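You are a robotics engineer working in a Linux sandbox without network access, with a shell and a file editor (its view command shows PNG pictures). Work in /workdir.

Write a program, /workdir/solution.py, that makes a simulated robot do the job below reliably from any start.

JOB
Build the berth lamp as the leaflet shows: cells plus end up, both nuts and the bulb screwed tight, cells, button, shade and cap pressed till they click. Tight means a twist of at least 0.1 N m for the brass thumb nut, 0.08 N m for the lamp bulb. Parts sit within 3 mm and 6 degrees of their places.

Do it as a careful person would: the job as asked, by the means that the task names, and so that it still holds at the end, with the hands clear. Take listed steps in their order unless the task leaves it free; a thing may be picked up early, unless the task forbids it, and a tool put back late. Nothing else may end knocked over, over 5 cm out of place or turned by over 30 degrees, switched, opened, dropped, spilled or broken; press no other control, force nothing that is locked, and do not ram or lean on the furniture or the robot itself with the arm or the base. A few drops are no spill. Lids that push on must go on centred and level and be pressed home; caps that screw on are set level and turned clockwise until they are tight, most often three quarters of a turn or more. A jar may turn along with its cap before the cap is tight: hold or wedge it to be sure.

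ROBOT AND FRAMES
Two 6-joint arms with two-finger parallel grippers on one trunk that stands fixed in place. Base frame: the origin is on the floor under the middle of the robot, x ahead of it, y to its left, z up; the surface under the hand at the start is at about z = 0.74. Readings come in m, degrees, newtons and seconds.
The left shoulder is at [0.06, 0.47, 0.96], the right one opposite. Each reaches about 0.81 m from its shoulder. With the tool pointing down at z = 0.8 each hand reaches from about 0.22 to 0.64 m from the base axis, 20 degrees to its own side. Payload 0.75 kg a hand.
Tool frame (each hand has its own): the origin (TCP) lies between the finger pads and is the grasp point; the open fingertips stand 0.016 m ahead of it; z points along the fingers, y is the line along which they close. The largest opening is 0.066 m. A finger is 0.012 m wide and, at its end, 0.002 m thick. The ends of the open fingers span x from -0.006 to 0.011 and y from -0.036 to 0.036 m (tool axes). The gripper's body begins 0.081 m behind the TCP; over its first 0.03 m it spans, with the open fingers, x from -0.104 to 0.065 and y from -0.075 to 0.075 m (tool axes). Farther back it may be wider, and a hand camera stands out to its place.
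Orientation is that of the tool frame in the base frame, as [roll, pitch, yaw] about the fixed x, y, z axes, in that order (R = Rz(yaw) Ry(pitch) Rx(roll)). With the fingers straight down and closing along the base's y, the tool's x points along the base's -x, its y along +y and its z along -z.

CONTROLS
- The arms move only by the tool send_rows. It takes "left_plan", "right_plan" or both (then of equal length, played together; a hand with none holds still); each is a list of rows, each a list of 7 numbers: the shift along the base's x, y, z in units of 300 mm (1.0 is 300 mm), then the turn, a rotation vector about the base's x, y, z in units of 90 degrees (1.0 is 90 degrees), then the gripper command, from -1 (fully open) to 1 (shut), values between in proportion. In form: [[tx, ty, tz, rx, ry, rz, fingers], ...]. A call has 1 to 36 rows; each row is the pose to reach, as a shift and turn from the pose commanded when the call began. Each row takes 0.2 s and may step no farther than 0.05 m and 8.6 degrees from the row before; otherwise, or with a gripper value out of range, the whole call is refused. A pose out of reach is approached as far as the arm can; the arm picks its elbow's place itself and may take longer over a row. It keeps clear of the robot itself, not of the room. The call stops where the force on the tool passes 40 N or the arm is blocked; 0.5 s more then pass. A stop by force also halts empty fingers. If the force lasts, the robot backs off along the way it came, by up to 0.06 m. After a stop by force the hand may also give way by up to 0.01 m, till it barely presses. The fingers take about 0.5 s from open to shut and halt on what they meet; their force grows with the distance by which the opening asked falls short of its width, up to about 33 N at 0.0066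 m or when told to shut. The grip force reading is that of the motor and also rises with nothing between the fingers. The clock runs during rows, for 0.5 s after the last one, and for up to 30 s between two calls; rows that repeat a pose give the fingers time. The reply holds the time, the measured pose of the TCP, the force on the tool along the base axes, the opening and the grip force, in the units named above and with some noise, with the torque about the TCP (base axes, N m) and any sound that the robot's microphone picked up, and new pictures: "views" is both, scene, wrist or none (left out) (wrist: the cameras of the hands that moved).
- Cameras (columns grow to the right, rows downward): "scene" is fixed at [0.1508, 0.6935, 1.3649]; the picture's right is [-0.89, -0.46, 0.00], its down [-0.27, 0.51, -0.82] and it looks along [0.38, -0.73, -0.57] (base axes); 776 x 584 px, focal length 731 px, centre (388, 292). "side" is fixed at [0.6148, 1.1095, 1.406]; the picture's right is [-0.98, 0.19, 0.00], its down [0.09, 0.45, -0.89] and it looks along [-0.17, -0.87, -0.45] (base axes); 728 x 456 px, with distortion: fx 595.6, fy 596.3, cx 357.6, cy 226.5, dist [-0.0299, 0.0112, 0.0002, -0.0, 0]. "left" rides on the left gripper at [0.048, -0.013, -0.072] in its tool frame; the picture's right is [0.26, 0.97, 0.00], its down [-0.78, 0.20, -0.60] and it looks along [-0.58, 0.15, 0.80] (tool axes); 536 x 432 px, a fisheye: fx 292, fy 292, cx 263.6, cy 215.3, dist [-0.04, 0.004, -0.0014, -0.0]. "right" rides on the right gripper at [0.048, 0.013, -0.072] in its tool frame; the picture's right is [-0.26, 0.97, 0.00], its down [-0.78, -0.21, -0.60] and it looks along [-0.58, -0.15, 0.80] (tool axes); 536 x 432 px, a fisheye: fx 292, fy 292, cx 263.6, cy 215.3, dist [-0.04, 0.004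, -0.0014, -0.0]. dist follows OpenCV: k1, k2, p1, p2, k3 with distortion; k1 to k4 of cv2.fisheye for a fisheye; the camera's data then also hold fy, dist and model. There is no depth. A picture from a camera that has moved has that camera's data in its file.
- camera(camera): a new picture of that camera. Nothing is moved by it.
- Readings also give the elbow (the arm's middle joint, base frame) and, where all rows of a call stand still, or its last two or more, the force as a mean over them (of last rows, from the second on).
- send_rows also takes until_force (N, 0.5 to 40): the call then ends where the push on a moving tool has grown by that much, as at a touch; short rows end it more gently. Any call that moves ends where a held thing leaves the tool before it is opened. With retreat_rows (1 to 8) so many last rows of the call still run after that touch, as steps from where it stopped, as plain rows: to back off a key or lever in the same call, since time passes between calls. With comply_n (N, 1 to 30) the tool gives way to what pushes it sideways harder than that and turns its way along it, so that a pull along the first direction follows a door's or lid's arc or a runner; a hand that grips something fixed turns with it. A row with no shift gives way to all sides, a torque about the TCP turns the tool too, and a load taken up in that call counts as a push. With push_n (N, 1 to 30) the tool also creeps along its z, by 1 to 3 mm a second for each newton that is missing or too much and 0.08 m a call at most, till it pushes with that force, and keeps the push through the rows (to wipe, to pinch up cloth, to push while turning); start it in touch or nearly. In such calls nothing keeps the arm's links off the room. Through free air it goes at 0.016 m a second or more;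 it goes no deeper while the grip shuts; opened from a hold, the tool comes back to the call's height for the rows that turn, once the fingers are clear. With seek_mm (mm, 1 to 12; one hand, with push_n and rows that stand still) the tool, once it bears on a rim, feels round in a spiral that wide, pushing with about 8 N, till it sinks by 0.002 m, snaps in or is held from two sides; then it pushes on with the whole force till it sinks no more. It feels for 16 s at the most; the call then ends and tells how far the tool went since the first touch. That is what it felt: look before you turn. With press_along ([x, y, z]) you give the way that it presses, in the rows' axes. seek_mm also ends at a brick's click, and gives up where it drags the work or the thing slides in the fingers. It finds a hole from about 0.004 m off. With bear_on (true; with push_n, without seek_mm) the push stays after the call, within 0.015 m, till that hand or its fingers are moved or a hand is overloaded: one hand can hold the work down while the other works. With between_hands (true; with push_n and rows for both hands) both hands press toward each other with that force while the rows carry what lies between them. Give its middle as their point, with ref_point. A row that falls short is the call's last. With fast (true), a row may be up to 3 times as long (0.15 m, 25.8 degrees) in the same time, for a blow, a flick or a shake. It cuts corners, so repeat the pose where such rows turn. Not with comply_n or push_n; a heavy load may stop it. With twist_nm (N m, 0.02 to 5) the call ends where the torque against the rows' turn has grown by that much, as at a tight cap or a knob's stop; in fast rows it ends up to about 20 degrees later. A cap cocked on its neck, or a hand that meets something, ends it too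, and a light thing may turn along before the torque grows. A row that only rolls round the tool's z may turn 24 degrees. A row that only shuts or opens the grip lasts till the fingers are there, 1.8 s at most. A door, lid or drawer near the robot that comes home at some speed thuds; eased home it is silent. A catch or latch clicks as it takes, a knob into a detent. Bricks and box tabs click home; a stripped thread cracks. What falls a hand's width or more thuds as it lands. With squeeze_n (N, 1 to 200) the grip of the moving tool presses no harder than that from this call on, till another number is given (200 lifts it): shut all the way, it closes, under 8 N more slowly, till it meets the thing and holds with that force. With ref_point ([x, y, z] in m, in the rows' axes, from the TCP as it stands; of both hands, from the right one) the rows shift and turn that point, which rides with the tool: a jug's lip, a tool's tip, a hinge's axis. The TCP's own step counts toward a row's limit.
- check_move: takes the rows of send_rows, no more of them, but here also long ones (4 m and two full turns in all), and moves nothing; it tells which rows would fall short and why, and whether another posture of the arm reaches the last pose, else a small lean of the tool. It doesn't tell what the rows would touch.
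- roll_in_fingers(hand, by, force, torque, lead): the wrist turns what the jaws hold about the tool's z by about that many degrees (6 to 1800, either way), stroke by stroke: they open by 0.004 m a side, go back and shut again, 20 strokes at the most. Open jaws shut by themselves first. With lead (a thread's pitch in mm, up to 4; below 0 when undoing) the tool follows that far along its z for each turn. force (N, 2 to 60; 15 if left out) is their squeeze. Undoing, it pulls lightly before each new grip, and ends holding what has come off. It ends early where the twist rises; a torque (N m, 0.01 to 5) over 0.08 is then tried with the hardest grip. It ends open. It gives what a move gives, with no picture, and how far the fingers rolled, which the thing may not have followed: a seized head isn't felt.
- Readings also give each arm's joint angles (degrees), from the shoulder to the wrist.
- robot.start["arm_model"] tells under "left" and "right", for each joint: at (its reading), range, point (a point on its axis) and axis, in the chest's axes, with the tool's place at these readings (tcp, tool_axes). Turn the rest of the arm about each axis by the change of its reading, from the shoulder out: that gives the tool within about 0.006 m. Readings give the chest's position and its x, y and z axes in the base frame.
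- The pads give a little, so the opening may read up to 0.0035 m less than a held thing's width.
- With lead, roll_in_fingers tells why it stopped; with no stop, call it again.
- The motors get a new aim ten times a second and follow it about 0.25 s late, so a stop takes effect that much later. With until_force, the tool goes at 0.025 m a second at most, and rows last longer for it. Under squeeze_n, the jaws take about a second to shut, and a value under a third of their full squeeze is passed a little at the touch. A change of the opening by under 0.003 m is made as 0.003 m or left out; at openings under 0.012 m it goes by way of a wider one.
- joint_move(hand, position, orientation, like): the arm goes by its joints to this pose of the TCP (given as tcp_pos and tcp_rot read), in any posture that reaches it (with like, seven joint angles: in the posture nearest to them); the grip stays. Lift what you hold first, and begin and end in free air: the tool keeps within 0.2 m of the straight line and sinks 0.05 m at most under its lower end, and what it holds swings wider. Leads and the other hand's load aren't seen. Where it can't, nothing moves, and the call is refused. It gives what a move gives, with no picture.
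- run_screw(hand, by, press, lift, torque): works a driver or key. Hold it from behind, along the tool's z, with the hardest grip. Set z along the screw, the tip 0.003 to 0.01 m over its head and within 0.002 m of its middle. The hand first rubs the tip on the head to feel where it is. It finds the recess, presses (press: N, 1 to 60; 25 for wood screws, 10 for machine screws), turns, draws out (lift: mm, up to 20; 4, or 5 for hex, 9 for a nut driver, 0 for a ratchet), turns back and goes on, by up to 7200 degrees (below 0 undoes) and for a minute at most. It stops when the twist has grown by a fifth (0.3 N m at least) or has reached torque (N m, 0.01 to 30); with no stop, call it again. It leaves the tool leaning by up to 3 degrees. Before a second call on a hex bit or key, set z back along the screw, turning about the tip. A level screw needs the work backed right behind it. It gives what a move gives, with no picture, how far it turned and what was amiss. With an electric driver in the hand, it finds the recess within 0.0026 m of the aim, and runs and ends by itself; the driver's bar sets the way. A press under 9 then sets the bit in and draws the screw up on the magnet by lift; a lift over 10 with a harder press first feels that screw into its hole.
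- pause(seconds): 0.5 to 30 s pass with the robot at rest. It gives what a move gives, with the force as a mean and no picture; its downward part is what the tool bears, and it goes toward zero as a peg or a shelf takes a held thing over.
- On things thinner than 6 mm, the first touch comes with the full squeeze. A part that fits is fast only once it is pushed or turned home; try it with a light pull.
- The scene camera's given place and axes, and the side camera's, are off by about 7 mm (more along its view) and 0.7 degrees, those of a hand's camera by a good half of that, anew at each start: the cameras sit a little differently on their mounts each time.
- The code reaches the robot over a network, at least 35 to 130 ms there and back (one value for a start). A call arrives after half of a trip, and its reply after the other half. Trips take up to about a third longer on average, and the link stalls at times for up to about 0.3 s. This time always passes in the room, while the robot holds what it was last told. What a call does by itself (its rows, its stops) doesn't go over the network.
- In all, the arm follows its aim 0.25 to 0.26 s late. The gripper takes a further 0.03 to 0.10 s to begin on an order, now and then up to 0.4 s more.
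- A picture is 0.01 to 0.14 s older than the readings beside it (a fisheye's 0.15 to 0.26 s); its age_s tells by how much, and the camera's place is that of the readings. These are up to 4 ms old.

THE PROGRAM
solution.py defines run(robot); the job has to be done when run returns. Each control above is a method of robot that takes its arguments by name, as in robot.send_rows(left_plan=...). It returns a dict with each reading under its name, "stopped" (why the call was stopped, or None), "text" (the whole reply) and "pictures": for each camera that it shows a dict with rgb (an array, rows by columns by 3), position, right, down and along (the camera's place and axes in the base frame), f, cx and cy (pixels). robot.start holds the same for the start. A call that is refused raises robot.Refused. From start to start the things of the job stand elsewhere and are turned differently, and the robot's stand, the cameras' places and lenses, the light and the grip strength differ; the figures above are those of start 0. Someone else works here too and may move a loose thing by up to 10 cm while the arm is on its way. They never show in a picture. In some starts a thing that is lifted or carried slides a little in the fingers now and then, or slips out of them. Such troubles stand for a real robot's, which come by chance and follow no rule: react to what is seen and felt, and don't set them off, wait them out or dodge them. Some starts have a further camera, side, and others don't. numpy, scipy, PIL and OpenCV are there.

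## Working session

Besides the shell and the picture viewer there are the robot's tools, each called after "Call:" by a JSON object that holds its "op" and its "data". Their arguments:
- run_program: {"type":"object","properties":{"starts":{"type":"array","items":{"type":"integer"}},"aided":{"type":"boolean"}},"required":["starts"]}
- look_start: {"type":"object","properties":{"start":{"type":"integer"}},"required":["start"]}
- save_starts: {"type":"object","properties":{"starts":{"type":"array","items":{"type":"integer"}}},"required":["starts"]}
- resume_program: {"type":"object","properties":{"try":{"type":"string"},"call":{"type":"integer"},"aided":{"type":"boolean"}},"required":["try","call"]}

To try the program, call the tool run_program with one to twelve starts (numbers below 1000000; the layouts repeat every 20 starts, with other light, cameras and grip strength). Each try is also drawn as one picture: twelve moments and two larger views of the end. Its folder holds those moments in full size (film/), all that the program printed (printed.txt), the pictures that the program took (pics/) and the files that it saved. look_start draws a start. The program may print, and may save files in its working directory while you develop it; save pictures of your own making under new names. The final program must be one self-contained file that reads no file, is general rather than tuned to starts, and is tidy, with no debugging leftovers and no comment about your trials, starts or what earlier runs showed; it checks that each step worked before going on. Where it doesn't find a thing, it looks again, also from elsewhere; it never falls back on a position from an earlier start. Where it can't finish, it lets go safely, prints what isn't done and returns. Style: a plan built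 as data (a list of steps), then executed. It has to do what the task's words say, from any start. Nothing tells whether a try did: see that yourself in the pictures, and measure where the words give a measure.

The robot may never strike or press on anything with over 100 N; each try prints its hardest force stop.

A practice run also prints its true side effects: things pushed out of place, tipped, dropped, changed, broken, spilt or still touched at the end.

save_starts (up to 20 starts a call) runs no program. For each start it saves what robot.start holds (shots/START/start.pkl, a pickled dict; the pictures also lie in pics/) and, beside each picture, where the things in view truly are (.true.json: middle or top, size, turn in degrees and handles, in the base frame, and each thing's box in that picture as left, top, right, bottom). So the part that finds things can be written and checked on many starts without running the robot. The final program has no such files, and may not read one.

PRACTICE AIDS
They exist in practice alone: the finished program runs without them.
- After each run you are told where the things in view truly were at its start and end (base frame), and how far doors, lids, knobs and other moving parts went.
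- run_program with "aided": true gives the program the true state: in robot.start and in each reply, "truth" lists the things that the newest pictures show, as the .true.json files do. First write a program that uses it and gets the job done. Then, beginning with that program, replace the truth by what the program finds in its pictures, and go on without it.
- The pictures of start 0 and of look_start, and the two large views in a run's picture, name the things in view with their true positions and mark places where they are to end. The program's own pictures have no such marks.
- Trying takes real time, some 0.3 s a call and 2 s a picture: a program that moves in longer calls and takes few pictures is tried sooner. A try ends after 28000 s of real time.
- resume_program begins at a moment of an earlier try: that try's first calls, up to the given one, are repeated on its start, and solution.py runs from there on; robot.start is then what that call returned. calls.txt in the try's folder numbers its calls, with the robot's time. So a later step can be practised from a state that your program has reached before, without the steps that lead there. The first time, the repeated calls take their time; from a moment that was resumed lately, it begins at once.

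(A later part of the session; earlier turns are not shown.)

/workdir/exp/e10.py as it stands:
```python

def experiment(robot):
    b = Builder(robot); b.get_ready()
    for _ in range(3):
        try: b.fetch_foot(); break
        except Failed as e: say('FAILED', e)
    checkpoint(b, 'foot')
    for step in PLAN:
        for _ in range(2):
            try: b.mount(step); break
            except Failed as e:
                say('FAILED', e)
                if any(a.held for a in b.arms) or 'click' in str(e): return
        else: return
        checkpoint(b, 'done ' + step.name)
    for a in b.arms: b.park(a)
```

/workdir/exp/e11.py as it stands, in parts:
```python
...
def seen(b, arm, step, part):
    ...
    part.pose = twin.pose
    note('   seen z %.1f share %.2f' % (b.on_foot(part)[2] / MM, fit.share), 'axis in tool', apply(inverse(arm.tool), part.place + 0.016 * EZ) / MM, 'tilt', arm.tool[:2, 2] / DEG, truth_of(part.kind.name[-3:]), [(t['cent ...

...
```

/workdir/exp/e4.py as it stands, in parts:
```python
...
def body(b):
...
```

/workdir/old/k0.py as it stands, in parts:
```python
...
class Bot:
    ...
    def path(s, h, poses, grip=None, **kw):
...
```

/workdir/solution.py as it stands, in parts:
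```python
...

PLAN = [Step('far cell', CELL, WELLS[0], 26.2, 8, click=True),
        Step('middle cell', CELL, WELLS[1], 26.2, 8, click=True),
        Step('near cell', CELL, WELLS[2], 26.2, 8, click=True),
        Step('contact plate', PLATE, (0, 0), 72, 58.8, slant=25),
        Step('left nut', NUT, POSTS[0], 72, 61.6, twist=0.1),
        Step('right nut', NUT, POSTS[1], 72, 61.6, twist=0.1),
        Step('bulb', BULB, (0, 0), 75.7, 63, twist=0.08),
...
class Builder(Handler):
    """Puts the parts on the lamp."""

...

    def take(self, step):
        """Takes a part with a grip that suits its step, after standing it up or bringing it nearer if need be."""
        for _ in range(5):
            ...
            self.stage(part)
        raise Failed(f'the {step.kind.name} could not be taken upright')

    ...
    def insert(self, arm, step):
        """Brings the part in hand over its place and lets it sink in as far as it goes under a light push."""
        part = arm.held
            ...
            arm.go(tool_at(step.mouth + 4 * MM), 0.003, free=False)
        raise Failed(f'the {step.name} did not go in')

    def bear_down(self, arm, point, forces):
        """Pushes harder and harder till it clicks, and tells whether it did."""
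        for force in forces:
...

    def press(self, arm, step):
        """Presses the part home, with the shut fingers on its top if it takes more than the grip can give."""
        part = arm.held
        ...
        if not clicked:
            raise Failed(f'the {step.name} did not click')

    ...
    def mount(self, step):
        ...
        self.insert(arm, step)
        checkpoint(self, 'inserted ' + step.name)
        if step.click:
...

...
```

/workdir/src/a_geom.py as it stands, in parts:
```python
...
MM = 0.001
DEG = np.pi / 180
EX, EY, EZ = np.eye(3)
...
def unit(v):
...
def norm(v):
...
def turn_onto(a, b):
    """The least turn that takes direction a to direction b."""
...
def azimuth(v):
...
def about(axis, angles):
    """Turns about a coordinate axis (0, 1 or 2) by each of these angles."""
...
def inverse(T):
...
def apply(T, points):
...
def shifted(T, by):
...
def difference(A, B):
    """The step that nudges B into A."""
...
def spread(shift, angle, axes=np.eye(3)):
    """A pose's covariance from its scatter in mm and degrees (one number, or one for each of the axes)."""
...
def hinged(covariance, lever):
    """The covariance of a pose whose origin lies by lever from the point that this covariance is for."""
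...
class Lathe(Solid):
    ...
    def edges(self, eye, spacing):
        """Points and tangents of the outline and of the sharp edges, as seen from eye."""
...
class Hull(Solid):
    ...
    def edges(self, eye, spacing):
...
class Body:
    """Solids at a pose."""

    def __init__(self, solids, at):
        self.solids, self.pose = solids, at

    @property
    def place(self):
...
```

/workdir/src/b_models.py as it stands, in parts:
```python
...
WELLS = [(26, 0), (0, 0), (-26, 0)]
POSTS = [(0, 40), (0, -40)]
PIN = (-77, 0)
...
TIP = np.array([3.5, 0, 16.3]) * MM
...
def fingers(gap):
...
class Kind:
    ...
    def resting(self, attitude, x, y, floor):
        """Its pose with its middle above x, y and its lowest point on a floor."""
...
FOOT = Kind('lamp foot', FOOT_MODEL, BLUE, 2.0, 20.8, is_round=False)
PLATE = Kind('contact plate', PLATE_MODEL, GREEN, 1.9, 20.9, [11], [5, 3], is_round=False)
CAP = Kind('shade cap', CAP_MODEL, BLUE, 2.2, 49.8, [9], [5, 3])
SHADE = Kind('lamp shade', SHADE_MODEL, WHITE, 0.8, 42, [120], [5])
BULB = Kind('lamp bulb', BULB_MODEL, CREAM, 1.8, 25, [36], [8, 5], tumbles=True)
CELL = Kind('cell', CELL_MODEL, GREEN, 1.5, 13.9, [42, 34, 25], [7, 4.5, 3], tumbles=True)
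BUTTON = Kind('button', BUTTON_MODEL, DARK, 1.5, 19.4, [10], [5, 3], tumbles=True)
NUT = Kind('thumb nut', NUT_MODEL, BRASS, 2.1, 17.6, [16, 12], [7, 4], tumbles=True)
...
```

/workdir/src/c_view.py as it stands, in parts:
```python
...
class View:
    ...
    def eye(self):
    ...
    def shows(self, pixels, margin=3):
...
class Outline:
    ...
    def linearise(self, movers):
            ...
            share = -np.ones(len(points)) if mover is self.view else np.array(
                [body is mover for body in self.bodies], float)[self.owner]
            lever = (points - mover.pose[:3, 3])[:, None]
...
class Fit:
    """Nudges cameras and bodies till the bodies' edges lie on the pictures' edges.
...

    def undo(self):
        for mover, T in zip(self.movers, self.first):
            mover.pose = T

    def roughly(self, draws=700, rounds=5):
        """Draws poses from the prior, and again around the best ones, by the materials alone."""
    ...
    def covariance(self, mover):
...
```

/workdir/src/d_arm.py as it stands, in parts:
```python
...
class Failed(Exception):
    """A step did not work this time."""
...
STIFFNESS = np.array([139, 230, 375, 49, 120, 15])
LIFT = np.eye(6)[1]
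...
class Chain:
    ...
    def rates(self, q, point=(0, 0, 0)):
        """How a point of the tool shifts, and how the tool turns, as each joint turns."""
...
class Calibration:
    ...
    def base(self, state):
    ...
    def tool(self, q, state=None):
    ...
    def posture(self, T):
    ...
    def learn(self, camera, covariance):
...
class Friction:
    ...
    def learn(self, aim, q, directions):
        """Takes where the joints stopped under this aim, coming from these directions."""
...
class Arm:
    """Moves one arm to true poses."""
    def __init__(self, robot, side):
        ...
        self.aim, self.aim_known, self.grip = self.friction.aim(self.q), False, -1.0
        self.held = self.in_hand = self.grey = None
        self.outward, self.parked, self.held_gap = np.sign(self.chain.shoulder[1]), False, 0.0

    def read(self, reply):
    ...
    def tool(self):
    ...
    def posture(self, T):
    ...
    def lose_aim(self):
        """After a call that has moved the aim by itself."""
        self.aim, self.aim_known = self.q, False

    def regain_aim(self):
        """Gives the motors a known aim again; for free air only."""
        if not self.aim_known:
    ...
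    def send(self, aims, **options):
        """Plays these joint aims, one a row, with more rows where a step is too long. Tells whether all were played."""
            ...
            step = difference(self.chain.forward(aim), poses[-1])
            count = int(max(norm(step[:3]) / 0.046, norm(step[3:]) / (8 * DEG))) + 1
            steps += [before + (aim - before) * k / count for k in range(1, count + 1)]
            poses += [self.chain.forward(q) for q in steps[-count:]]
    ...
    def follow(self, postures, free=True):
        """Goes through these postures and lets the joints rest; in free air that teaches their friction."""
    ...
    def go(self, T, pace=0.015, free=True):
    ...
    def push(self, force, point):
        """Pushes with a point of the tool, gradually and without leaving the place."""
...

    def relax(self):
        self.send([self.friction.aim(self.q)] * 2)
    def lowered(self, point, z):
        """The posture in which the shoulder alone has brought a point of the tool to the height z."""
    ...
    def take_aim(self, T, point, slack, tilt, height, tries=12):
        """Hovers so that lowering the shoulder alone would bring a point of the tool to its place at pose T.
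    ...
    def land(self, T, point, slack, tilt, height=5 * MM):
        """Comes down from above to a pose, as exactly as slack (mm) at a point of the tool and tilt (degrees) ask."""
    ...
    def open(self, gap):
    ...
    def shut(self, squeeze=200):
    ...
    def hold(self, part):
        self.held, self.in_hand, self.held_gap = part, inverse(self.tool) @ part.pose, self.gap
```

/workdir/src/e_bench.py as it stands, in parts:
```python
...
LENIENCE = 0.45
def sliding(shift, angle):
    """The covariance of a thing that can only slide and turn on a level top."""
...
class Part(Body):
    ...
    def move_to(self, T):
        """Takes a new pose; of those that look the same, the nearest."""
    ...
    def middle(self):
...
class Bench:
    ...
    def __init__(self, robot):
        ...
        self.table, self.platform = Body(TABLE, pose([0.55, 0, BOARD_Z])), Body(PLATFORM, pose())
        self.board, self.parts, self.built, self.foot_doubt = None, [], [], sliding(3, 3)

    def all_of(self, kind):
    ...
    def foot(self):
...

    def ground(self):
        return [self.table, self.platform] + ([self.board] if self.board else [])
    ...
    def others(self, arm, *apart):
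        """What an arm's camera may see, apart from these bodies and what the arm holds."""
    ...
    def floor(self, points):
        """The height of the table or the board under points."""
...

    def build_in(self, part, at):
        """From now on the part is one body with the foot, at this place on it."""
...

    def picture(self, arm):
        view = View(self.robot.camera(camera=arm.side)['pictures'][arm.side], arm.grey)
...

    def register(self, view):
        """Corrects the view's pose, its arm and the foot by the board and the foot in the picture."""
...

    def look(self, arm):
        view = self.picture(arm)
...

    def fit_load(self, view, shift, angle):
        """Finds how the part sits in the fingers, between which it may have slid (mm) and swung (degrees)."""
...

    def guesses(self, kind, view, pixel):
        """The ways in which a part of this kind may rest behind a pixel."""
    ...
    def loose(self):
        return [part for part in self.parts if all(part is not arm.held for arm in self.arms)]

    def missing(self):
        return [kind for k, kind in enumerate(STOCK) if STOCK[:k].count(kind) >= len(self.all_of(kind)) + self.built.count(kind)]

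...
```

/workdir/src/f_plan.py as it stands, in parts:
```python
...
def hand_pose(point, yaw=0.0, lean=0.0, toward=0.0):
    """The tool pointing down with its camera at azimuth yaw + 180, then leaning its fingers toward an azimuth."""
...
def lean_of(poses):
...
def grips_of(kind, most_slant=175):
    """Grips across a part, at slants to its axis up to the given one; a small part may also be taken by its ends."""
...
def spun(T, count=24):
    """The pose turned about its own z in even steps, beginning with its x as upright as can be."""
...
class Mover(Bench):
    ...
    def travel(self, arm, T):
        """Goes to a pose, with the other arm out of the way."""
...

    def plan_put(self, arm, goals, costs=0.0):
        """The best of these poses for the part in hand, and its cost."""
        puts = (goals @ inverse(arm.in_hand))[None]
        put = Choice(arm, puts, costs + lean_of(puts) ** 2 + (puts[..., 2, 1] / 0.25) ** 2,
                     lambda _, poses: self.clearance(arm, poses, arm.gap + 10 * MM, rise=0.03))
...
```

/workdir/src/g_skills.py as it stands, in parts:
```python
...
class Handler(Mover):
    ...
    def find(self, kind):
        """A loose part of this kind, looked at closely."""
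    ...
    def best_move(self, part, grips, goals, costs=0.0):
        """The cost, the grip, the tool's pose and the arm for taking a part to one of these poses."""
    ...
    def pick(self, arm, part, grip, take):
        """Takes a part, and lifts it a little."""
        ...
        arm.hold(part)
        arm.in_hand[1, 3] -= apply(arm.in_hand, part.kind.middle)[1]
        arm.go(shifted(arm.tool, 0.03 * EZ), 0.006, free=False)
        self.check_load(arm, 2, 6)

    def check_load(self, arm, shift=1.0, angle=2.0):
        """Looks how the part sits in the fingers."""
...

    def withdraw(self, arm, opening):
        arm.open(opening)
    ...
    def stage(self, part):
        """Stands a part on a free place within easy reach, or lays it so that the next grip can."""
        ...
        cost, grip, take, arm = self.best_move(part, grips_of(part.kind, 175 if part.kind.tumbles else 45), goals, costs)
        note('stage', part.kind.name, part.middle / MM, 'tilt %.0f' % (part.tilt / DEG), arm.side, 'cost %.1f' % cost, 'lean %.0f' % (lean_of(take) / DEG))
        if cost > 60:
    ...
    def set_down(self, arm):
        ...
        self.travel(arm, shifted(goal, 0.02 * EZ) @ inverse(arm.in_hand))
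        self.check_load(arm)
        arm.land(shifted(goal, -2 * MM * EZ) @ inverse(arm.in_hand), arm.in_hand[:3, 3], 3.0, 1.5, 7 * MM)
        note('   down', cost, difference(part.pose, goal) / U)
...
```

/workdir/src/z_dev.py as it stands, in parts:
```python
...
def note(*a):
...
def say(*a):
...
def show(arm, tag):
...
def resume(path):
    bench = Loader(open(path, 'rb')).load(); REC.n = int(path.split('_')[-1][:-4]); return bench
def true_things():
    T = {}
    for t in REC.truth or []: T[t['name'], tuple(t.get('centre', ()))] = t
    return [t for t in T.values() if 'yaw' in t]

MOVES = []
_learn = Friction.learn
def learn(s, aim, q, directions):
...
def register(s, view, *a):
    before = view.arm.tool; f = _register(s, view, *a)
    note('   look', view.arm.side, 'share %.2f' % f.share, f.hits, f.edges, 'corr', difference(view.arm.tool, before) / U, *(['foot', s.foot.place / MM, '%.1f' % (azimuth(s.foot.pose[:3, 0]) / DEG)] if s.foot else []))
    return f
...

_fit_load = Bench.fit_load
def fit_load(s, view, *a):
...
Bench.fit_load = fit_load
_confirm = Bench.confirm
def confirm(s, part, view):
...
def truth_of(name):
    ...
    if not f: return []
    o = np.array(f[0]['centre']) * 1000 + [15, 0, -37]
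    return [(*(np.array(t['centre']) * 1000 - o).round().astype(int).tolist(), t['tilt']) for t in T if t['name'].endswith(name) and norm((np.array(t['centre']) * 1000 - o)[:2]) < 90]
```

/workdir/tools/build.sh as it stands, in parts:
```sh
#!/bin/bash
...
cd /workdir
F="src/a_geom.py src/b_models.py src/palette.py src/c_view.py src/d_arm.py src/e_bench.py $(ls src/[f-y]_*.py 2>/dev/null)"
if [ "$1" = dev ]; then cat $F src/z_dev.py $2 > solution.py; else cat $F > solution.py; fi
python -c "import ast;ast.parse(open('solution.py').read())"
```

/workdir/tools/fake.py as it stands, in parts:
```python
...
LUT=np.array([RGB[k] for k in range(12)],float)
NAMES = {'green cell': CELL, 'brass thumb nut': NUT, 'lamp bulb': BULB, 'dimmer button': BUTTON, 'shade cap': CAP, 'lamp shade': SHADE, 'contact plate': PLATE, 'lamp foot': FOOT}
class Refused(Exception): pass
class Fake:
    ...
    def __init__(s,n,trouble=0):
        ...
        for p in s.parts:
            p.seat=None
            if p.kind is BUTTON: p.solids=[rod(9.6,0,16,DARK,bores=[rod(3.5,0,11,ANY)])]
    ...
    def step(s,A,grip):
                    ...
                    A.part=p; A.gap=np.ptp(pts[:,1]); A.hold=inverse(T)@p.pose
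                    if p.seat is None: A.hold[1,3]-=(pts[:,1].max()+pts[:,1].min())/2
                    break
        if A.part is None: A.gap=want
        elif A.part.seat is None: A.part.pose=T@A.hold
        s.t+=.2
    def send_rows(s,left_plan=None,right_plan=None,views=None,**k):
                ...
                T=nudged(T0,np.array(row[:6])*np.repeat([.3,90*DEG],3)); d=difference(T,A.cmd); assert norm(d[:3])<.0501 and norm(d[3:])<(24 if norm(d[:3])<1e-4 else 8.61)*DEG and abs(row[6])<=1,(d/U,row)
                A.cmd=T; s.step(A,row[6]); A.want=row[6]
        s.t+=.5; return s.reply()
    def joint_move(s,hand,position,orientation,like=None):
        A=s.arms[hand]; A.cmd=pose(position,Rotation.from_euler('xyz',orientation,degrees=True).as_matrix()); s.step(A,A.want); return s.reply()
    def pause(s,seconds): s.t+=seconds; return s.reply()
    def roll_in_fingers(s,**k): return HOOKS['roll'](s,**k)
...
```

```bash
cd /workdir; mkdir -p old; cp -r src old/src_015; python - <<'EOF'
import re
def sub(f,a,b,c=1):
    s=open(f).read(); assert a in s,(f,a); open(f,'w').write(s.replace(a,b,c))
G,C,D,E,P,S='src/a_geom.py','src/c_view.py','src/d_arm.py','src/e_bench.py','src/f_plan.py','src/g_skills.py'
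sub(G,'''    """Solids at a pose."""

    def __init__(self, solids, at):
        self.solids, self.pose = solids, at
''','''    """Solids at a pose. A body that has a carrier moves with it, and its seat is its pose on that."""

    def __init__(self, solids, at):
        self.solids, self.seat, self.carrier = solids, at, None

    @property
    def pose(self):
        return self.carrier.pose @ self.seat if self.carrier else self.seat

    @pose.setter
    def pose(self, T):
        self.seat = inverse(self.carrier.pose) @ T if self.carrier else T

    def ride_on(self, carrier):
        T, self.carrier = self.pose, carrier
        self.pose = T

    def moves_with(self, other):
        return self is other or bool(self.carrier) and self.carrier.moves_with(other)
''')
sub(C,"[body is mover for body in self.bodies]","[body.moves_with(mover) for body in self.bodies]")
sub(D,'''        self.aim, self.aim_known = self.q, False

    def regain_aim(self):
        """Gives the motors a known aim again; for free air only."""''','''        self.aim, self.aim_known = self.friction.aim(self.q), False

    def regain_aim(self):
        """Gives the motors a known aim again, where the arm stands."""''')
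sub(D,'''    def relax(self):''','''    def twist(self, angle, pitch, push, torque, pace=7.9 * DEG):
        """Turns the last joint alone, clockwise, while the shoulder bears down and follows a thread.

        Tells whether it was stopped by a torque of that much.
        """
        rate = self.chain.rates(self.q)[2, 1]
        aim = self.friction.aim(self.q, LIFT) - LIFT * rate * push / STIFFNESS[1]
        way = angle * (self.roll - LIFT * pitch / (2 * np.pi) / rate)
        aims = list(aim + np.linspace(0, way, int(angle / pace) + 2))
        if self.send(aims + aims[-1:] * 2, twist_nm=torque):
            self.relax()
            return False
        if 'torque' not in (self.reply['stopped'] or ''):
            raise Failed(f'the {self.side} hand was stopped while screwing')
        return True

    def unwind(self, angle):
        """Turns the last joint alone to an angle, counted clockwise."""
        self.send([self.aim + self.roll * (angle - self.aim @ self.roll)] * 3)

    def relax(self):''')
sub(D,"        self.held = self.in_hand = self.grey = None\n","        self.held = self.in_hand = self.as_taken = self.grey = None\n        self.roll = np.eye(6)[5] * self.chain.signs\n")
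sub(D,'''        self.held, self.in_hand, self.held_gap = part, inverse(self.tool) @ part.pose, self.gap''','''        """The fingers have shut on the part, and so have drawn its middle to theirs."""
        self.held, self.in_hand, self.held_gap = part, inverse(self.tool) @ part.pose, self.gap
        self.in_hand[1, 3] -= apply(self.in_hand, part.kind.middle)[1]
        self.as_taken = self.in_hand''')
sub(S,"        arm.in_hand[1, 3] -= apply(arm.in_hand, part.kind.middle)[1]\n","")
sub(S,"        self.check_load(arm, 2, 6)\n","        self.check_load(arm)\n")
s=open(S).read(); a=s.index("    def check_load"); b=s.index("    def withdraw")
open(S,'w').write(s[:a]+'''    def check_load(self, arm):
        """Looks how the part sits in the fingers: as it was taken, unless another pose suits the picture better."""
        view = self.look(arm)
        fit, in_hand = self.fit_load(view, arm.as_taken, 0.5, 1)
        for shift, angle, enough in ((2, 6, 0.8), (5, 20, 0.6)):
            if fit.share < enough:
                wider, slid = self.fit_load(view, arm.in_hand, shift, angle)
                if wider.share > max(fit.share + 0.08, 0.45):
                    fit, in_hand, arm.as_taken = wider, slid, slid
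        note('   load share %.2f' % fit.share, fit.hits, 'moved', difference(in_hand, arm.in_hand) / U, 'from taken', difference(in_hand, arm.as_taken) / U)
        if fit.share > 0.4:
            arm.in_hand = in_hand
        arm.held.pose = arm.tool @ arm.in_hand

'''+s[b:])
s=open(E).read()
a=s.index("    def fit_load"); b=s.index("    def guesses")
s=s[:a]+'''    def fit_load(self, view, in_hand, shift, angle):
        """Fits the held part, which may have slid (mm) and swung (degrees) from a pose in the fingers."""
        tool, riders, view.riders = view.arm.tool, view.riders, view.riders[:1]
        part = Part(view.arm.held.kind, tool @ in_hand)
        doubt = spread([shift, 0.4, shift], [1, angle, 1], tool[:3, :3])
        fit = Fit([view], [part], {part: hinged(doubt, part.place - apply(tool, TIP))}, self.others(view.arm), spacing=3.0)
        (fit.roughly() if shift > 2 else fit).finely((5, 3, 2, 2), LENIENCE)
        view.riders = riders
        return fit, inverse(tool) @ part.pose

'''+s[b:]
a=s.index("    def build_in"); b=s.index("    def picture")
s=s[:a]+s[b:]
a=s.index("    def register"); b=s.index("    def look")
s=s[:a]+'''    def fit_scene(self, view, foot_doubt):
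        """Fits the view's pose and the lamp's to the picture, and tells the share of the lamp's edges that it shows."""
        free = {view: view.doubt, self.board: sliding(0.01, 0.001), **({self.foot: foot_doubt} if self.foot else {})}
        bodies = [self.board, *self.lamp()]
        fit = Fit([view], bodies, free, self.others(view.arm, *bodies))
        if max(np.trace(doubt[:3, :3]) for doubt in free.values()) > (3 * MM) ** 2:
            fit.roughly()
        fit.finely(lenience=LENIENCE)
        return fit, (fit.hits[1:].sum() + 10) / (fit.edges[1:].sum() + 10)

    def register(self, view):
        """Corrects the view's pose, its arm and the lamp by the picture, searching wider if the lamp seems pushed."""
        arm = view.arm
        fit, view.lamp_share = self.fit_scene(view, self.foot_doubt + sliding(0.2, 0.2))
        for shift, angle, enough in ((3, 4, 0.62), (10, 12, 0.45)):
            if view.lamp_share < enough:
                poses = [mover.pose for mover in fit.movers]
                fit.undo()
                wider, share = self.fit_scene(view, sliding(shift, angle))
                if share > view.lamp_share + 0.1 and wider.hits.sum() > fit.hits.sum() + 10:
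                    fit, view.lamp_share = wider, share
                else:
                    fit.move_to(poses)
        if fit.hits.sum() < 25 or fit.share < 0.2:
            fit.undo()
            return fit
        arm.calibration.learn(view.pose, fit.covariance(view))
        if self.foot:
            self.foot_doubt = fit.covariance(self.foot)
        if arm.held:
            arm.held.pose = arm.tool @ arm.in_hand
        return fit

    def touched(self, shift=0.7):
        """The lamp may have slid by about this much (mm)."""
        self.foot_doubt = self.foot_doubt + sliding(shift, shift)

'''+s[b:]
s=s.replace("self.board, self.parts, self.built, self.foot_doubt = None, [], [], sliding(3, 3)","self.board, self.parts, self.foot_doubt = None, [], sliding(3, 3)")
s=s.replace('''    def ground(self):''','''    def lamp(self):
        return [part for part in self.parts if part.moves_with(self.foot)]

    def ground(self):''')
s=s.replace("return [part for part in self.parts if all(part is not arm.held for arm in self.arms)]","return [part for part in self.parts if not part.carrier and all(part is not arm.held for arm in self.arms)]")
s=s.replace(" >= len(self.all_of(kind)) + self.built.count(kind)]"," >= len(self.all_of(kind))]")
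open(E,'w').write(s)
sub(C,'''    def undo(self):
        for mover, T in zip(self.movers, self.first):
            mover.pose = T
''','''    def move_to(self, poses):
        for mover, T in zip(self.movers, poses):
            mover.pose = T

    def undo(self):
        self.move_to(self.first)
''')
Z='src/z_dev.py'
s=open(Z).read(); a=s.index("_fit_load = "); b=s.index("_confirm = ")
s=s[:a]+s[b:]
s=s.replace("f.hits, f.edges, 'corr'","'board %d/%d lamp %d/%d' % (f.hits[0], f.edges[0], f.hits[1:].sum(), f.edges[1:].sum()), 'corr'")
s=s.replace('''    bench = Loader(open(path, 'rb')).load(); REC.n = int(path.split('_')[-1][:-4]); return bench''','''    bench = Loader(open(path, 'rb')).load(); REC.n = int(path.split('_')[-1][:-4])
    if 'built' in vars(bench):
        for p in bench.parts + [bench.board, bench.table, bench.platform]: p.seat = vars(p).pop('pose'); p.carrier = None
        bench.foot.solids = FOOT.solids
        for step in PLAN[:len(bench.built)]:
            p = Part(step.kind, bench.site(step) @ pose(step.home * EZ)); p.ride_on(bench.all_of(step.base)[0]); bench.parts.append(p)
        for a in bench.arms: a.as_taken = a.in_hand; a.roll = np.eye(6)[5] * a.chain.signs
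    return bench''')
s=s.replace("""    o = np.array(f[0]['centre']) * 1000 + [15, 0, -37]
    return [(*(np.array(t['centre']) * 1000 - o).round().astype(int).tolist(), t['tilt'])""","""    R = about(2, (f[0]['yaw'] + 90) * DEG); o = np.array(f[0]['centre']) * 1000 + R @ [15, 0, -37]
    return [(*((np.array(t['centre']) * 1000 - o) @ R).round().astype(int).tolist(), t['tilt'], int(t['yaw']))""")
s+='''

def true_foot():
    return [(*(np.array(t['centre'][:2]) * 1000).round().astype(int).tolist(), int(t['yaw']) + 90, t['tilt']) for t in true_things() if t['name'] == 'lamp foot']
_twist = Arm.twist
def twist(s, angle, pitch, push, torque, *a):
    q, p = s.q, s.tool[:3, 3]; r = _twist(s, angle, pitch, push, torque, *a)
    note('   twist', r, 'at %.3f' % torque, 'turned %.1f of %.0f' % ((s.q - q) @ s.roll / DEG, angle / DEG), 'moved', (s.tool[:3, 3] - p) / MM, 'tq', s.reply[s.side + '_torque'][2], 'gap %.1f' % (s.gap / MM), s.reply.get('heard') or ''); return r
Arm.twist = twist
'''
open(Z,'w').write(s)
EOF
cat > src/h_main.py <<'EOF'


# ---------------------------------------------------------------- building the lamp

class Step:
    """A part's place on its base, with the heights of its lower end where it enters and where it is home (mm)."""

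    def __init__(self, name, kind, base, at, mouth, home, click=False, twist=0, pitch=0, slant=0):
        self.name, self.kind, self.base, self.at = name, kind, base, np.array([*at, 0]) * MM
        self.mouth, self.home, self.pitch = mouth * MM, home * MM, pitch * MM
        self.click, self.twist, self.slant = click, twist, slant


PLAN = [Step('far cell', CELL, FOOT, WELLS[0], 26.2, 8, click=True),
        Step('middle cell', CELL, FOOT, WELLS[1], 26.2, 8, click=True),
        Step('near cell', CELL, FOOT, WELLS[2], 26.2, 8, click=True),
        Step('contact plate', PLATE, FOOT, (0, 0), 72.8, 58.8, slant=25),
        Step('left nut', NUT, FOOT, POSTS[0], 72.8, 61.6, twist=0.1, pitch=0.8),
        Step('right nut', NUT, FOOT, POSTS[1], 72.8, 61.6, twist=0.1, pitch=0.8),
        Step('bulb', BULB, PLATE, (0, 0), 16.9, 5.5, twist=0.08, pitch=2.8),
        Step('button', BUTTON, FOOT, PIN, 28, 17.5, click=True),
        Step('shade', SHADE, FOOT, (0, 0), 23.2, 18, click=True, slant=20),
        Step('cap', CAP, SHADE, (0, 0), 126, 111, click=True, slant=20)]

STROKE = 160 * DEG
PECKS = np.array([(0, 0), (0, 0), (1, 0), (-1, 0), (0, 1), (0, -1), (1.5, 1), (-1.5, -1), (-1.5, 1), (1.5, -1)]) * 0.6 * MM


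class Builder(Handler):
    """Puts the parts on the lamp."""

    def site(self, step):
        """The frame along whose z the step's part goes in."""
        return self.all_of(step.base)[0].pose @ pose(step.at)

    def height(self, step, part):
        return apply(inverse(self.site(step)), part.place)[2]

    def seats(self, step):
        T = self.site(step) @ pose(step.home * EZ)
        return spun(T) if step.kind.is_round else T @ pose(rotation=about(2, np.array([0, np.pi])))

    def take(self, step):
        """Takes a part with a grip that suits its step, after standing it up or bringing it nearer if need be."""
        for _ in range(5):
            part = self.find(step.kind)
            if part.tilt < 0.5:
                cost, grip, take, arm = self.best_move(part, grips_of(step.kind, step.slant), self.seats(step))
                note('take', step.name, arm.side, 'cost %.1f' % cost, 'lean %.0f' % (lean_of(take) / DEG))
                if cost < 10:
                    self.pick(arm, part, grip, take)
                    return arm
            self.stage(part)
        raise Failed(f'the {step.kind.name} could not be taken upright')

    def insert(self, arm, step):
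        """Brings the part in hand over its place and lets it sink in as far as it goes under a light push."""
        part = arm.held
        seat = inverse(self.site(step)) @ self.plan_put(arm, self.seats(step), wound=bool(step.twist))[1]
        tool_at = lambda z: self.site(step) @ shifted(seat, (z - step.home) * EZ) @ inverse(arm.in_hand)
        self.travel(arm, tool_at(0.128 if step.kind is SHADE else step.mouth + 0.015))
        self.check_load(arm)
        arm.go(tool_at(step.mouth + 4 * MM), 0.004)
        for peck in PECKS:
            for _ in range(2):
                self.check_load(arm)
                arm.take_aim(tool_at(step.mouth) @ pose([*peck, 0]), arm.in_hand[:3, 3], 0.35, 1.0, 4 * MM)
            arm.follow([arm.lowered(arm.in_hand[:3, 3], self.site(step)[2, 3] + step.mouth - 2 * MM)], free=False)
            for _ in range(10):
                before = self.height(step, part)
                note('   sinking', apply(inverse(self.site(step)), part.place) / MM)
                arm.go(tool_at(before - 5 * MM), 0.002, free=False)
                if self.height(step, part) > before - 1.2 * MM:
                    break
            self.touched()
            self.check_load(arm)
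            note('   sunk', step.name, apply(inverse(self.site(step)), part.place) / MM, 'in tool axes', (part.place - self.site(step)[:3, 3]) @ arm.tool[:3, :2] / MM, truth_of(step.kind.name[-3:]))
            if self.height(step, part) < step.mouth - 3 * MM:
                return
            arm.go(tool_at(step.mouth + 4 * MM), 0.003, free=False)
        raise Failed(f'the {step.name} did not go in')

    def bear_down(self, arm, point, forces):
        """Pushes harder and harder till it clicks, and tells whether it did."""
        for force in forces:
            if 'snap' not in ''.join(arm.heard):
                arm.push(-force * EZ, point)
                show(arm, 'push %d' % force)
        arm.relax()
        self.touched()
        return 'snap' in ''.join(arm.heard)

    def press(self, arm, step):
        """Presses the part home, with the shut fingers on its top if it takes more than the grip can give."""
        part = arm.held
        clicked = self.bear_down(arm, arm.in_hand[:3, 3], (7, 11, 15) + (20, 25, 30) * (step.kind is SHADE))
        self.let_go(arm, step)
        self.withdraw(arm, arm.gap)
        if not clicked and step.kind is not SHADE:
            touch = hand_pose(apply(part.pose, step.kind.height * EZ), azimuth(-arm.tool[:3, 0])) @ pose(-TIP)
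            arm.go(shifted(touch, 0.012 * EZ))
            arm.shut()
            arm.land(shifted(touch, -MM * EZ), TIP, 0.7, 2)
            clicked = self.bear_down(arm, TIP, (10, 15, 20, 25, 30))
            arm.go(shifted(touch, 0.02 * EZ), free=False)
        if not clicked:
            raise Failed(f'the {step.name} did not click')

    def let_go(self, arm, step):
        """Opens the fingers around the part, which from now on stands on its base."""
        part = arm.held
        spin = azimuth((inverse(self.site(step)) @ part.pose)[:3, 0])
        part.pose = self.site(step) @ pose(self.height(step, part) * EZ, about(2, spin))
        part.ride_on(self.all_of(step.base)[0])
        arm.open(arm.gap + 10 * MM)
        arm.regain_aim()
        self.touched()

    def measure(self, arm, step, part, rise=1.0):
        """Looks how high a part stands in its place, which is known to about rise (mm), and whether it shows there."""
        view, twin = self.look(arm), Part(part.kind, part.pose)
        fit = Fit([view], [twin], {twin: spread([0.25, 0.25, rise], 0.7)}, self.others(arm, part), 3.0)
        seen = fit.finely((6, 4, 3, 2), LENIENCE).share > 0.45
        if seen:
            part.pose = part.pose @ pose((self.height(step, twin) - self.height(step, part)) * EZ)
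        note('   measured %.1f share %.2f' % (self.height(step, twin) / MM, fit.share), 'axis in tool', apply(inverse(arm.tool), apply(twin.pose, (part.kind.height - 0.009) * EZ)) / MM, truth_of(step.kind.name[-3:]), true_foot())
        return seen

    def regrip(self, arm, step, part, angle, offset):
        """Takes a part on its thread anew, with the wrist at an angle and the part's axis by offset off the wrist's."""
        arm.unwind(angle)
        self.measure(arm, step, part)
        point = np.array([offset, 0, TIP[2]])
        level = apply(part.pose, (step.kind.heights[0] - 2 * MM) * EZ)
        T = hand_pose(level, azimuth(-arm.tool[:3, 0])) @ pose(-point)
        error = difference(arm.tool @ pose(point), T @ pose(point))
        if norm(error[:2]) > 0.7 * MM or abs(error[2]) > 2.5 * MM or norm(error[3:5]) > 1.5 * DEG:
            arm.land(shifted(T, -MM * EZ), point, 0.6, 1.2, 4 * MM)
        arm.shut()
        if not -4 * MM < arm.gap - step.kind.width < 2.5 * MM:
            raise Failed(f'the fingers missed the {step.name}')

    def stroke(self, arm, step, part, *how):
        """Turns the part and lets it go. Tells whether the torque stopped that."""
        before = arm.q @ arm.roll
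        stopped = arm.twist(*how)
        if arm.held:
            self.let_go(arm, step)
        else:
            part.pose = part.pose @ pose(step.pitch * (before - arm.q @ arm.roll) / (2 * np.pi) * EZ)
            arm.open(step.kind.width + 10 * MM)
            arm.regain_aim()
            self.touched(1.0)
        return stopped

    def screw(self, arm, step, part):
        """Runs the part down stroke by stroke, then tightens it in the middle of the fingertips."""
        for _ in range(14):
            if not arm.held:
                self.regrip(arm, step, part, -STROKE, 1.0 * MM)
            if self.stroke(arm, step, part, STROKE - arm.q @ arm.roll, step.pitch, 1.5, 0.06):
                self.regrip(arm, step, part, 0, TIP[0])
                checkpoint(self, 'seated')
                if self.stroke(arm, step, part, 45 * DEG, step.pitch, 4, 1.25 * step.twist, 1.5 * DEG):
                    self.withdraw(arm, arm.gap)
                    return
        raise Failed(f'the {step.name} did not get tight')

    def mount(self, step):
        arm = self.take(step)
        checkpoint(self, 'taken ' + step.name)
        self.put_on(arm, step)

    def put_on(self, arm, step):
        part = arm.held
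        arm.heard.clear()
        self.insert(arm, step)
        checkpoint(self, 'inserted ' + step.name)
        if step.click:
            self.press(arm, step)
        elif step.twist:
            self.screw(arm, step, part)
        else:
            self.let_go(arm, step)
            self.withdraw(arm, arm.gap)
        part.pose = self.site(step) @ pose(step.home * EZ) if step.kind.is_round else part.pose
        seen = self.measure(arm, step, part, 3)
        if step.kind in (PLATE, NUT):
            plate, view = self.all_of(PLATE)[0], self.look(arm)
            Fit([view], [plate], {plate: spread([0.7, 0.7, 0.3], [0.2, 0.2, 1])}, self.others(arm, plate), 3.0).finely((4, 3, 2), LENIENCE)
            note('   plate', plate.seat[:3, 3] / MM, azimuth(plate.seat[:3, 0]) / DEG)
        say(step.name, 'seen', seen, '%.1f' % (self.height(step, part) / MM), truth_of(step.kind.name[-3:])[-2:], true_foot())
EOF
python - <<'EOF'
def sub(f,a,b,c=1):
    s=open(f).read(); assert a in s,(f,a); open(f,'w').write(s.replace(a,b,c))
P='/workdir/src/f_plan.py'
sub(P,'''    def plan_put(self, arm, goals, costs=0.0):
        """The best of these poses for the part in hand, and its cost."""
        puts = (goals @ inverse(arm.in_hand))[None]
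''','''    def plan_put(self, arm, goals, costs=0.0, wound=False):
        """The best of these poses for the part in hand, and its cost; if wound, one that leaves a long turn to the wrist."""
        puts = (goals @ inverse(arm.in_hand))[None]
        costs = costs + wound * (arm.posture(puts) @ arm.roll + np.pi)
''')
EOF
cat > exp/e12.py <<'EOF'

def experiment(robot):
    b = resume('/workdir/runs/013_start2/state_418.pkl')
    b.put_on(next(a for a in b.arms if a.held), PLAN[4])
    checkpoint(b, 'done left nut')
    for step in PLAN[5:8]:
        b.mount(step)
        checkpoint(b, 'done ' + step.name)
EOF
cat > tools/fake_hooks.py <<'EOF'
def _release(s,A,p):
    if p.fixed is not None: return
    if p.kind is FOOT:
        p.pose=pose([*p.place[:2],s.floor(p.place)],about(2,azimuth(p.pose[:3,0]))); return
    R=p.pose[:3,:3]; t=p.tilt; z=R[:,2]
    goal=EZ if t<.6 else -EZ if t>2.5 else unit(z*[1,1,0])
    if norm((p.middle-s.foot.place)[:2])<.09:
        l=apply(inverse(s.foot.pose),p.place); c=min(SITES,key=lambda c:norm(c-l[:2])); p.pose=s.foot.pose@pose([*c,SEAT[p.kind.name]*MM],about(2,0 if p.kind.is_round else np.round(azimuth((inverse(s.foot.pose)@p.pose)[:3,0])/np.pi)*np.pi)); p.fixed=1; return
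    p.pose=p.kind.resting(turn_onto(z,goal)@R,*p.middle[:2],s.floor(p.middle))
SEAT={'cell':8.3,'contact plate':58.8,'thumb nut':61.6,'lamp bulb':64.3,'button':17.5,'lamp shade':18,'shade cap':129}
def _contact(s,A):
    p=A.part
    if p is s.foot:
        T=A.true.tool(A.q); A.hold=inverse(T)@pose(apply(T,TIP)-22.6*MM*EZ)
    elif p is not None and p.fixed is None:
        for _ in range(3):
            T=A.true.tool(A.q); l=apply(inverse(s.foot.pose),(T@A.hold)[:3,3]); d=SEAT[p.kind.name]*MM-l[2]
            if norm(l[:2])<.08 and d>0:
                A.q=A.q+np.linalg.solve(A.chain.rates(A.q),np.r_[-.5*(l[:2]-min(SITES,key=lambda c:norm(c-l[:2]))),d,0,0,0])
                if d>.009 and not getattr(p,'clicked',0): p.clicked=1; s.sounds.append('snap')
SITES=np.array([*WELLS,*POSTS,PIN])*MM
HOOKS.update(release=_release,contact=_contact)
EOF
sed -i 's/p\.seat=None/p.fixed=None/; s/if p\.seat is None: A/if p.fixed is None: A/; s/A\.part\.seat is None/A.part.fixed is None/' tools/fake.py
python - <<'EOF'
f='/workdir/tools/fake.py'; s=open(f).read()
s=s.replace("                A.cmd=T; s.step(A,row[6]); A.want=row[6]\n","""                A.cmd=T; s.step(A,row[6]); A.want=row[6]
                if 'twist_nm' in k and A.part is not None:
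                    A.part.turned=getattr(A.part,'turned',0)+norm(d[3:])
                    if A.part.turned>9: return s.reply(stopped='the torque grew')
""")
open(f,'w').write(s)
EOF
export OPENBLAS_NUM_THREADS=1; tools/build.sh dev exp/e10.py; python tools/fake.py 2
```

```text
[131 197s] far cell seen True 8.2 [] [(533, 30, 0, 0)]
[187 281s] middle cell seen True 8.1 [] [(533, 30, 0, 0)]
[264 391s] near cell seen True 7.8 [] [(533, 30, 0, 0)]
[317 458s] contact plate seen True 59.0 [] [(533, 30, 0, 0)]
^^^^^^^^^^^^^^^^^^^^^^^^^^^^^^^^^^^^^^^^^^^^^^^^^^
  File "/workdir/solution.py", line 928, in call
    self.read(getattr(self.robot, control)(**arguments))
              ~~~~~~~~~~~~~~~~~~~~~~~~~~~~^^^^^^^^^^^^^
  File "/workdir/solution.py", line 2024, in call
    r = getattr(s.robot, name)(**a)
  File "/workdir/tools/fake.py", line 66, in send_rows
    T=nudged(T0,np.array(row[:6])*np.repeat([.3,90*DEG],3)); d=difference(T,A.cmd); assert norm(d[:3])<.0501 and norm(d[3:])<(24 if norm(d[:3])<1e-4 else 8.61)*DEG and abs(row[6])<=1,(d/U,row)
                                                                                           ^^^^^^^^^^^^^^^^^^^^^^^^^^^^^^^^^^^^^^^^^^^^^^^^^^^^^^^^^^^^^^^^^^^^^^^^^^^^^^^^^^^^^^^^^^^
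AssertionError: (array([ 0.  ,  0.  ,  0.  , -1.17,  3.25, 53.19]), [0.0, 0.0, 0.0, -0.013037440828655813, 0.03608838823883538, 0.5909695568351463, 0.16060606060606053])

fake time 533, pictures 68, real 49
```

```bash
cd /workdir; cat > tools/ed.py <<'EOF'
import glob
def path(f): return glob.glob('/workdir/src/%s*.py'%f)[0]
def sub(f,a,b,c=1):
    f=path(f); s=open(f).read(); assert a in s,(f,a); open(f,'w').write(s.replace(a,b,c))
def between(f,a,b,new):
    """replaces from the start of a up to (not including) b"""
    f=path(f); s=open(f).read(); i=s.index(a); j=s.index(b,i) if b else len(s); open(f,'w').write(s[:i]+new+s[j:])
EOF
python - <<'EOF'
exec(open('/workdir/tools/ed.py').read())
sub('d',"""            count = int(max(norm(step[:3]) / 0.046, norm(step[3:]) / (8 * DEG))) + 1
""","""            turning = norm(step[3:]) / 8 if np.any(aim[:5] != before[:5]) else abs(aim[5] - before[5]) / 20
            count = int(max(norm(step[:3]) / 0.046, turning / DEG)) + 1
""")
EOF
export OPENBLAS_NUM_THREADS=1; tools/build.sh dev exp/e10.py; python tools/fake.py 2 && tools/build.sh dev exp/e12.py
```

```text
[131 197s] far cell seen True 8.2 [] [(533, 30, 0, 0)]
[187 281s] middle cell seen True 8.1 [] [(533, 30, 0, 0)]
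[264 391s] near cell seen True 7.8 [] [(533, 30, 0, 0)]
[317 458s] contact plate seen True 59.0 [] [(533, 30, 0, 0)]
[388 560s] left nut seen True 61.8 [] [(533, 30, 0, 0)]
[459 666s] right nut seen True 61.7 [] [(533, 30, 0, 0)]
[542 804s] bulb seen True 5.4 [] [(533, 30, 0, 0)]
[616 918s] button seen True 18.0 [] [(533, 30, 0, 0)]
[678 1011s] shade seen True 18.0 [] [(533, 30, 0, 0)]
[710 1053s] cap seen True 111.0 [] [(533, 30, 0, 0)]
fake time 1059, pictures 137, real 88
```

Call:
{"op": "resume_program", "data": {"try": "013_start2", "call": 418, "aided": true}}

```text
start 2: the program ran to its end; ended at 942 s after 160 calls; force stops 0; side effects: none; picture: runs/016_start2/film.png
truly, at the start (base frame, m): contact plate middle [0.593, 0.19, 0.76], turned -78.0 degrees; green cell middle [0.48, 0.397, 0.747], turned -57.0 degrees; green cell middle [0.41, 0.185, 0.747], turned 3.0 degrees; green cell middle [0.396, 0.139, 0.747], turned -52.0 degrees; brass thumb nut middle [0.474, 0.296, 0.761], turned -70.0 degrees; brass thumb nut middle [0.571, 0.314, 0.761], turned -29.0 degrees; lamp bulb middle [0.545, -0.315, 0.752], turned -8.0 degrees; dimmer button middle [0.39, -0.205, 0.748], turned -180.0 degrees; lamp shade middle [0.598, -0.12, 0.815], turned -90.0 degrees; shade cap middle [0.434, -0.113, 0.762], turned 62.0 degrees; lamp foot middle [0.533, 0.03, 0.789], turned -90.0 degrees; lamp parts board middle [0.553, 0.03, 0.753], turned -90.0 degrees
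truly, at the end (base frame, m): contact plate middle [0.302, 0.021, 0.808], turned -100.0 degrees; green cell middle [0.276, 0.026, 0.773], turned 155.0 degrees; green cell middle [0.301, 0.022, 0.773], turned 107.0 degrees; green cell middle [0.327, 0.018, 0.773], turned 79.0 degrees; brass thumb nut middle [0.308, 0.061, 0.814], turned 148.0 degrees; brass thumb nut middle [0.571, 0.314, 0.761], turned -29.0 degrees; lamp bulb middle [0.545, -0.315, 0.752], turned -8.0 degrees; dimmer button middle [0.39, -0.205, 0.748], turned -180.0 degrees; lamp shade middle [0.598, -0.12, 0.815], turned -90.0 degrees; shade cap middle [0.434, -0.113, 0.762], turned 62.0 degrees; lamp foot middle [0.287, 0.024, 0.777], turned -100.0 degrees; lamp parts board middle [0.553, 0.03, 0.753], turned -90.0 degrees
ine 2155, in experiment
    b.put_on(next(a for a in b.arms if a.held), PLAN[4])
    ~~~~~~~~^^^^^^^^^^^^^^^^^^^^^^^^^^^^^^^^^^^^^^^^^^^^
  File "solution.py", line 1998, in put_on
    self.screw(arm, step, part)
    ~~~~~~~~~~^^^^^^^^^^^^^^^^^
  File "solution.py", line 1977, in screw
    if self.stroke(arm, step, part, STROKE - arm.q @ arm.roll, step.pitch, 1.5, 0.06):
       ~~~~~~~~~~~^^^^^^^^^^^^^^^^^^^^^^^^^^^^^^^^^^^^^^^^^^^^^^^^^^^^^^^^^^^^^^^^^^^
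  File "solution.py", line 1962, in stroke
    stopped = arm.twist(*how)
  File "solution.py", line 2149, in twist
    q, p = s.q, s.tool[:3, 3]; r = _twist(s, angle, pitch, push, torque, *a)
                                   ~~~~~~^^^^^^^^^^^^^^^^^^^^^^^^^^^^^^^^^^^
  File "solution.py", line 1022, in twist
    raise Failed(f'the {self.side} hand was stopped while screwing')
<run_path>.Failed: the left hand was stopped while screwing
```

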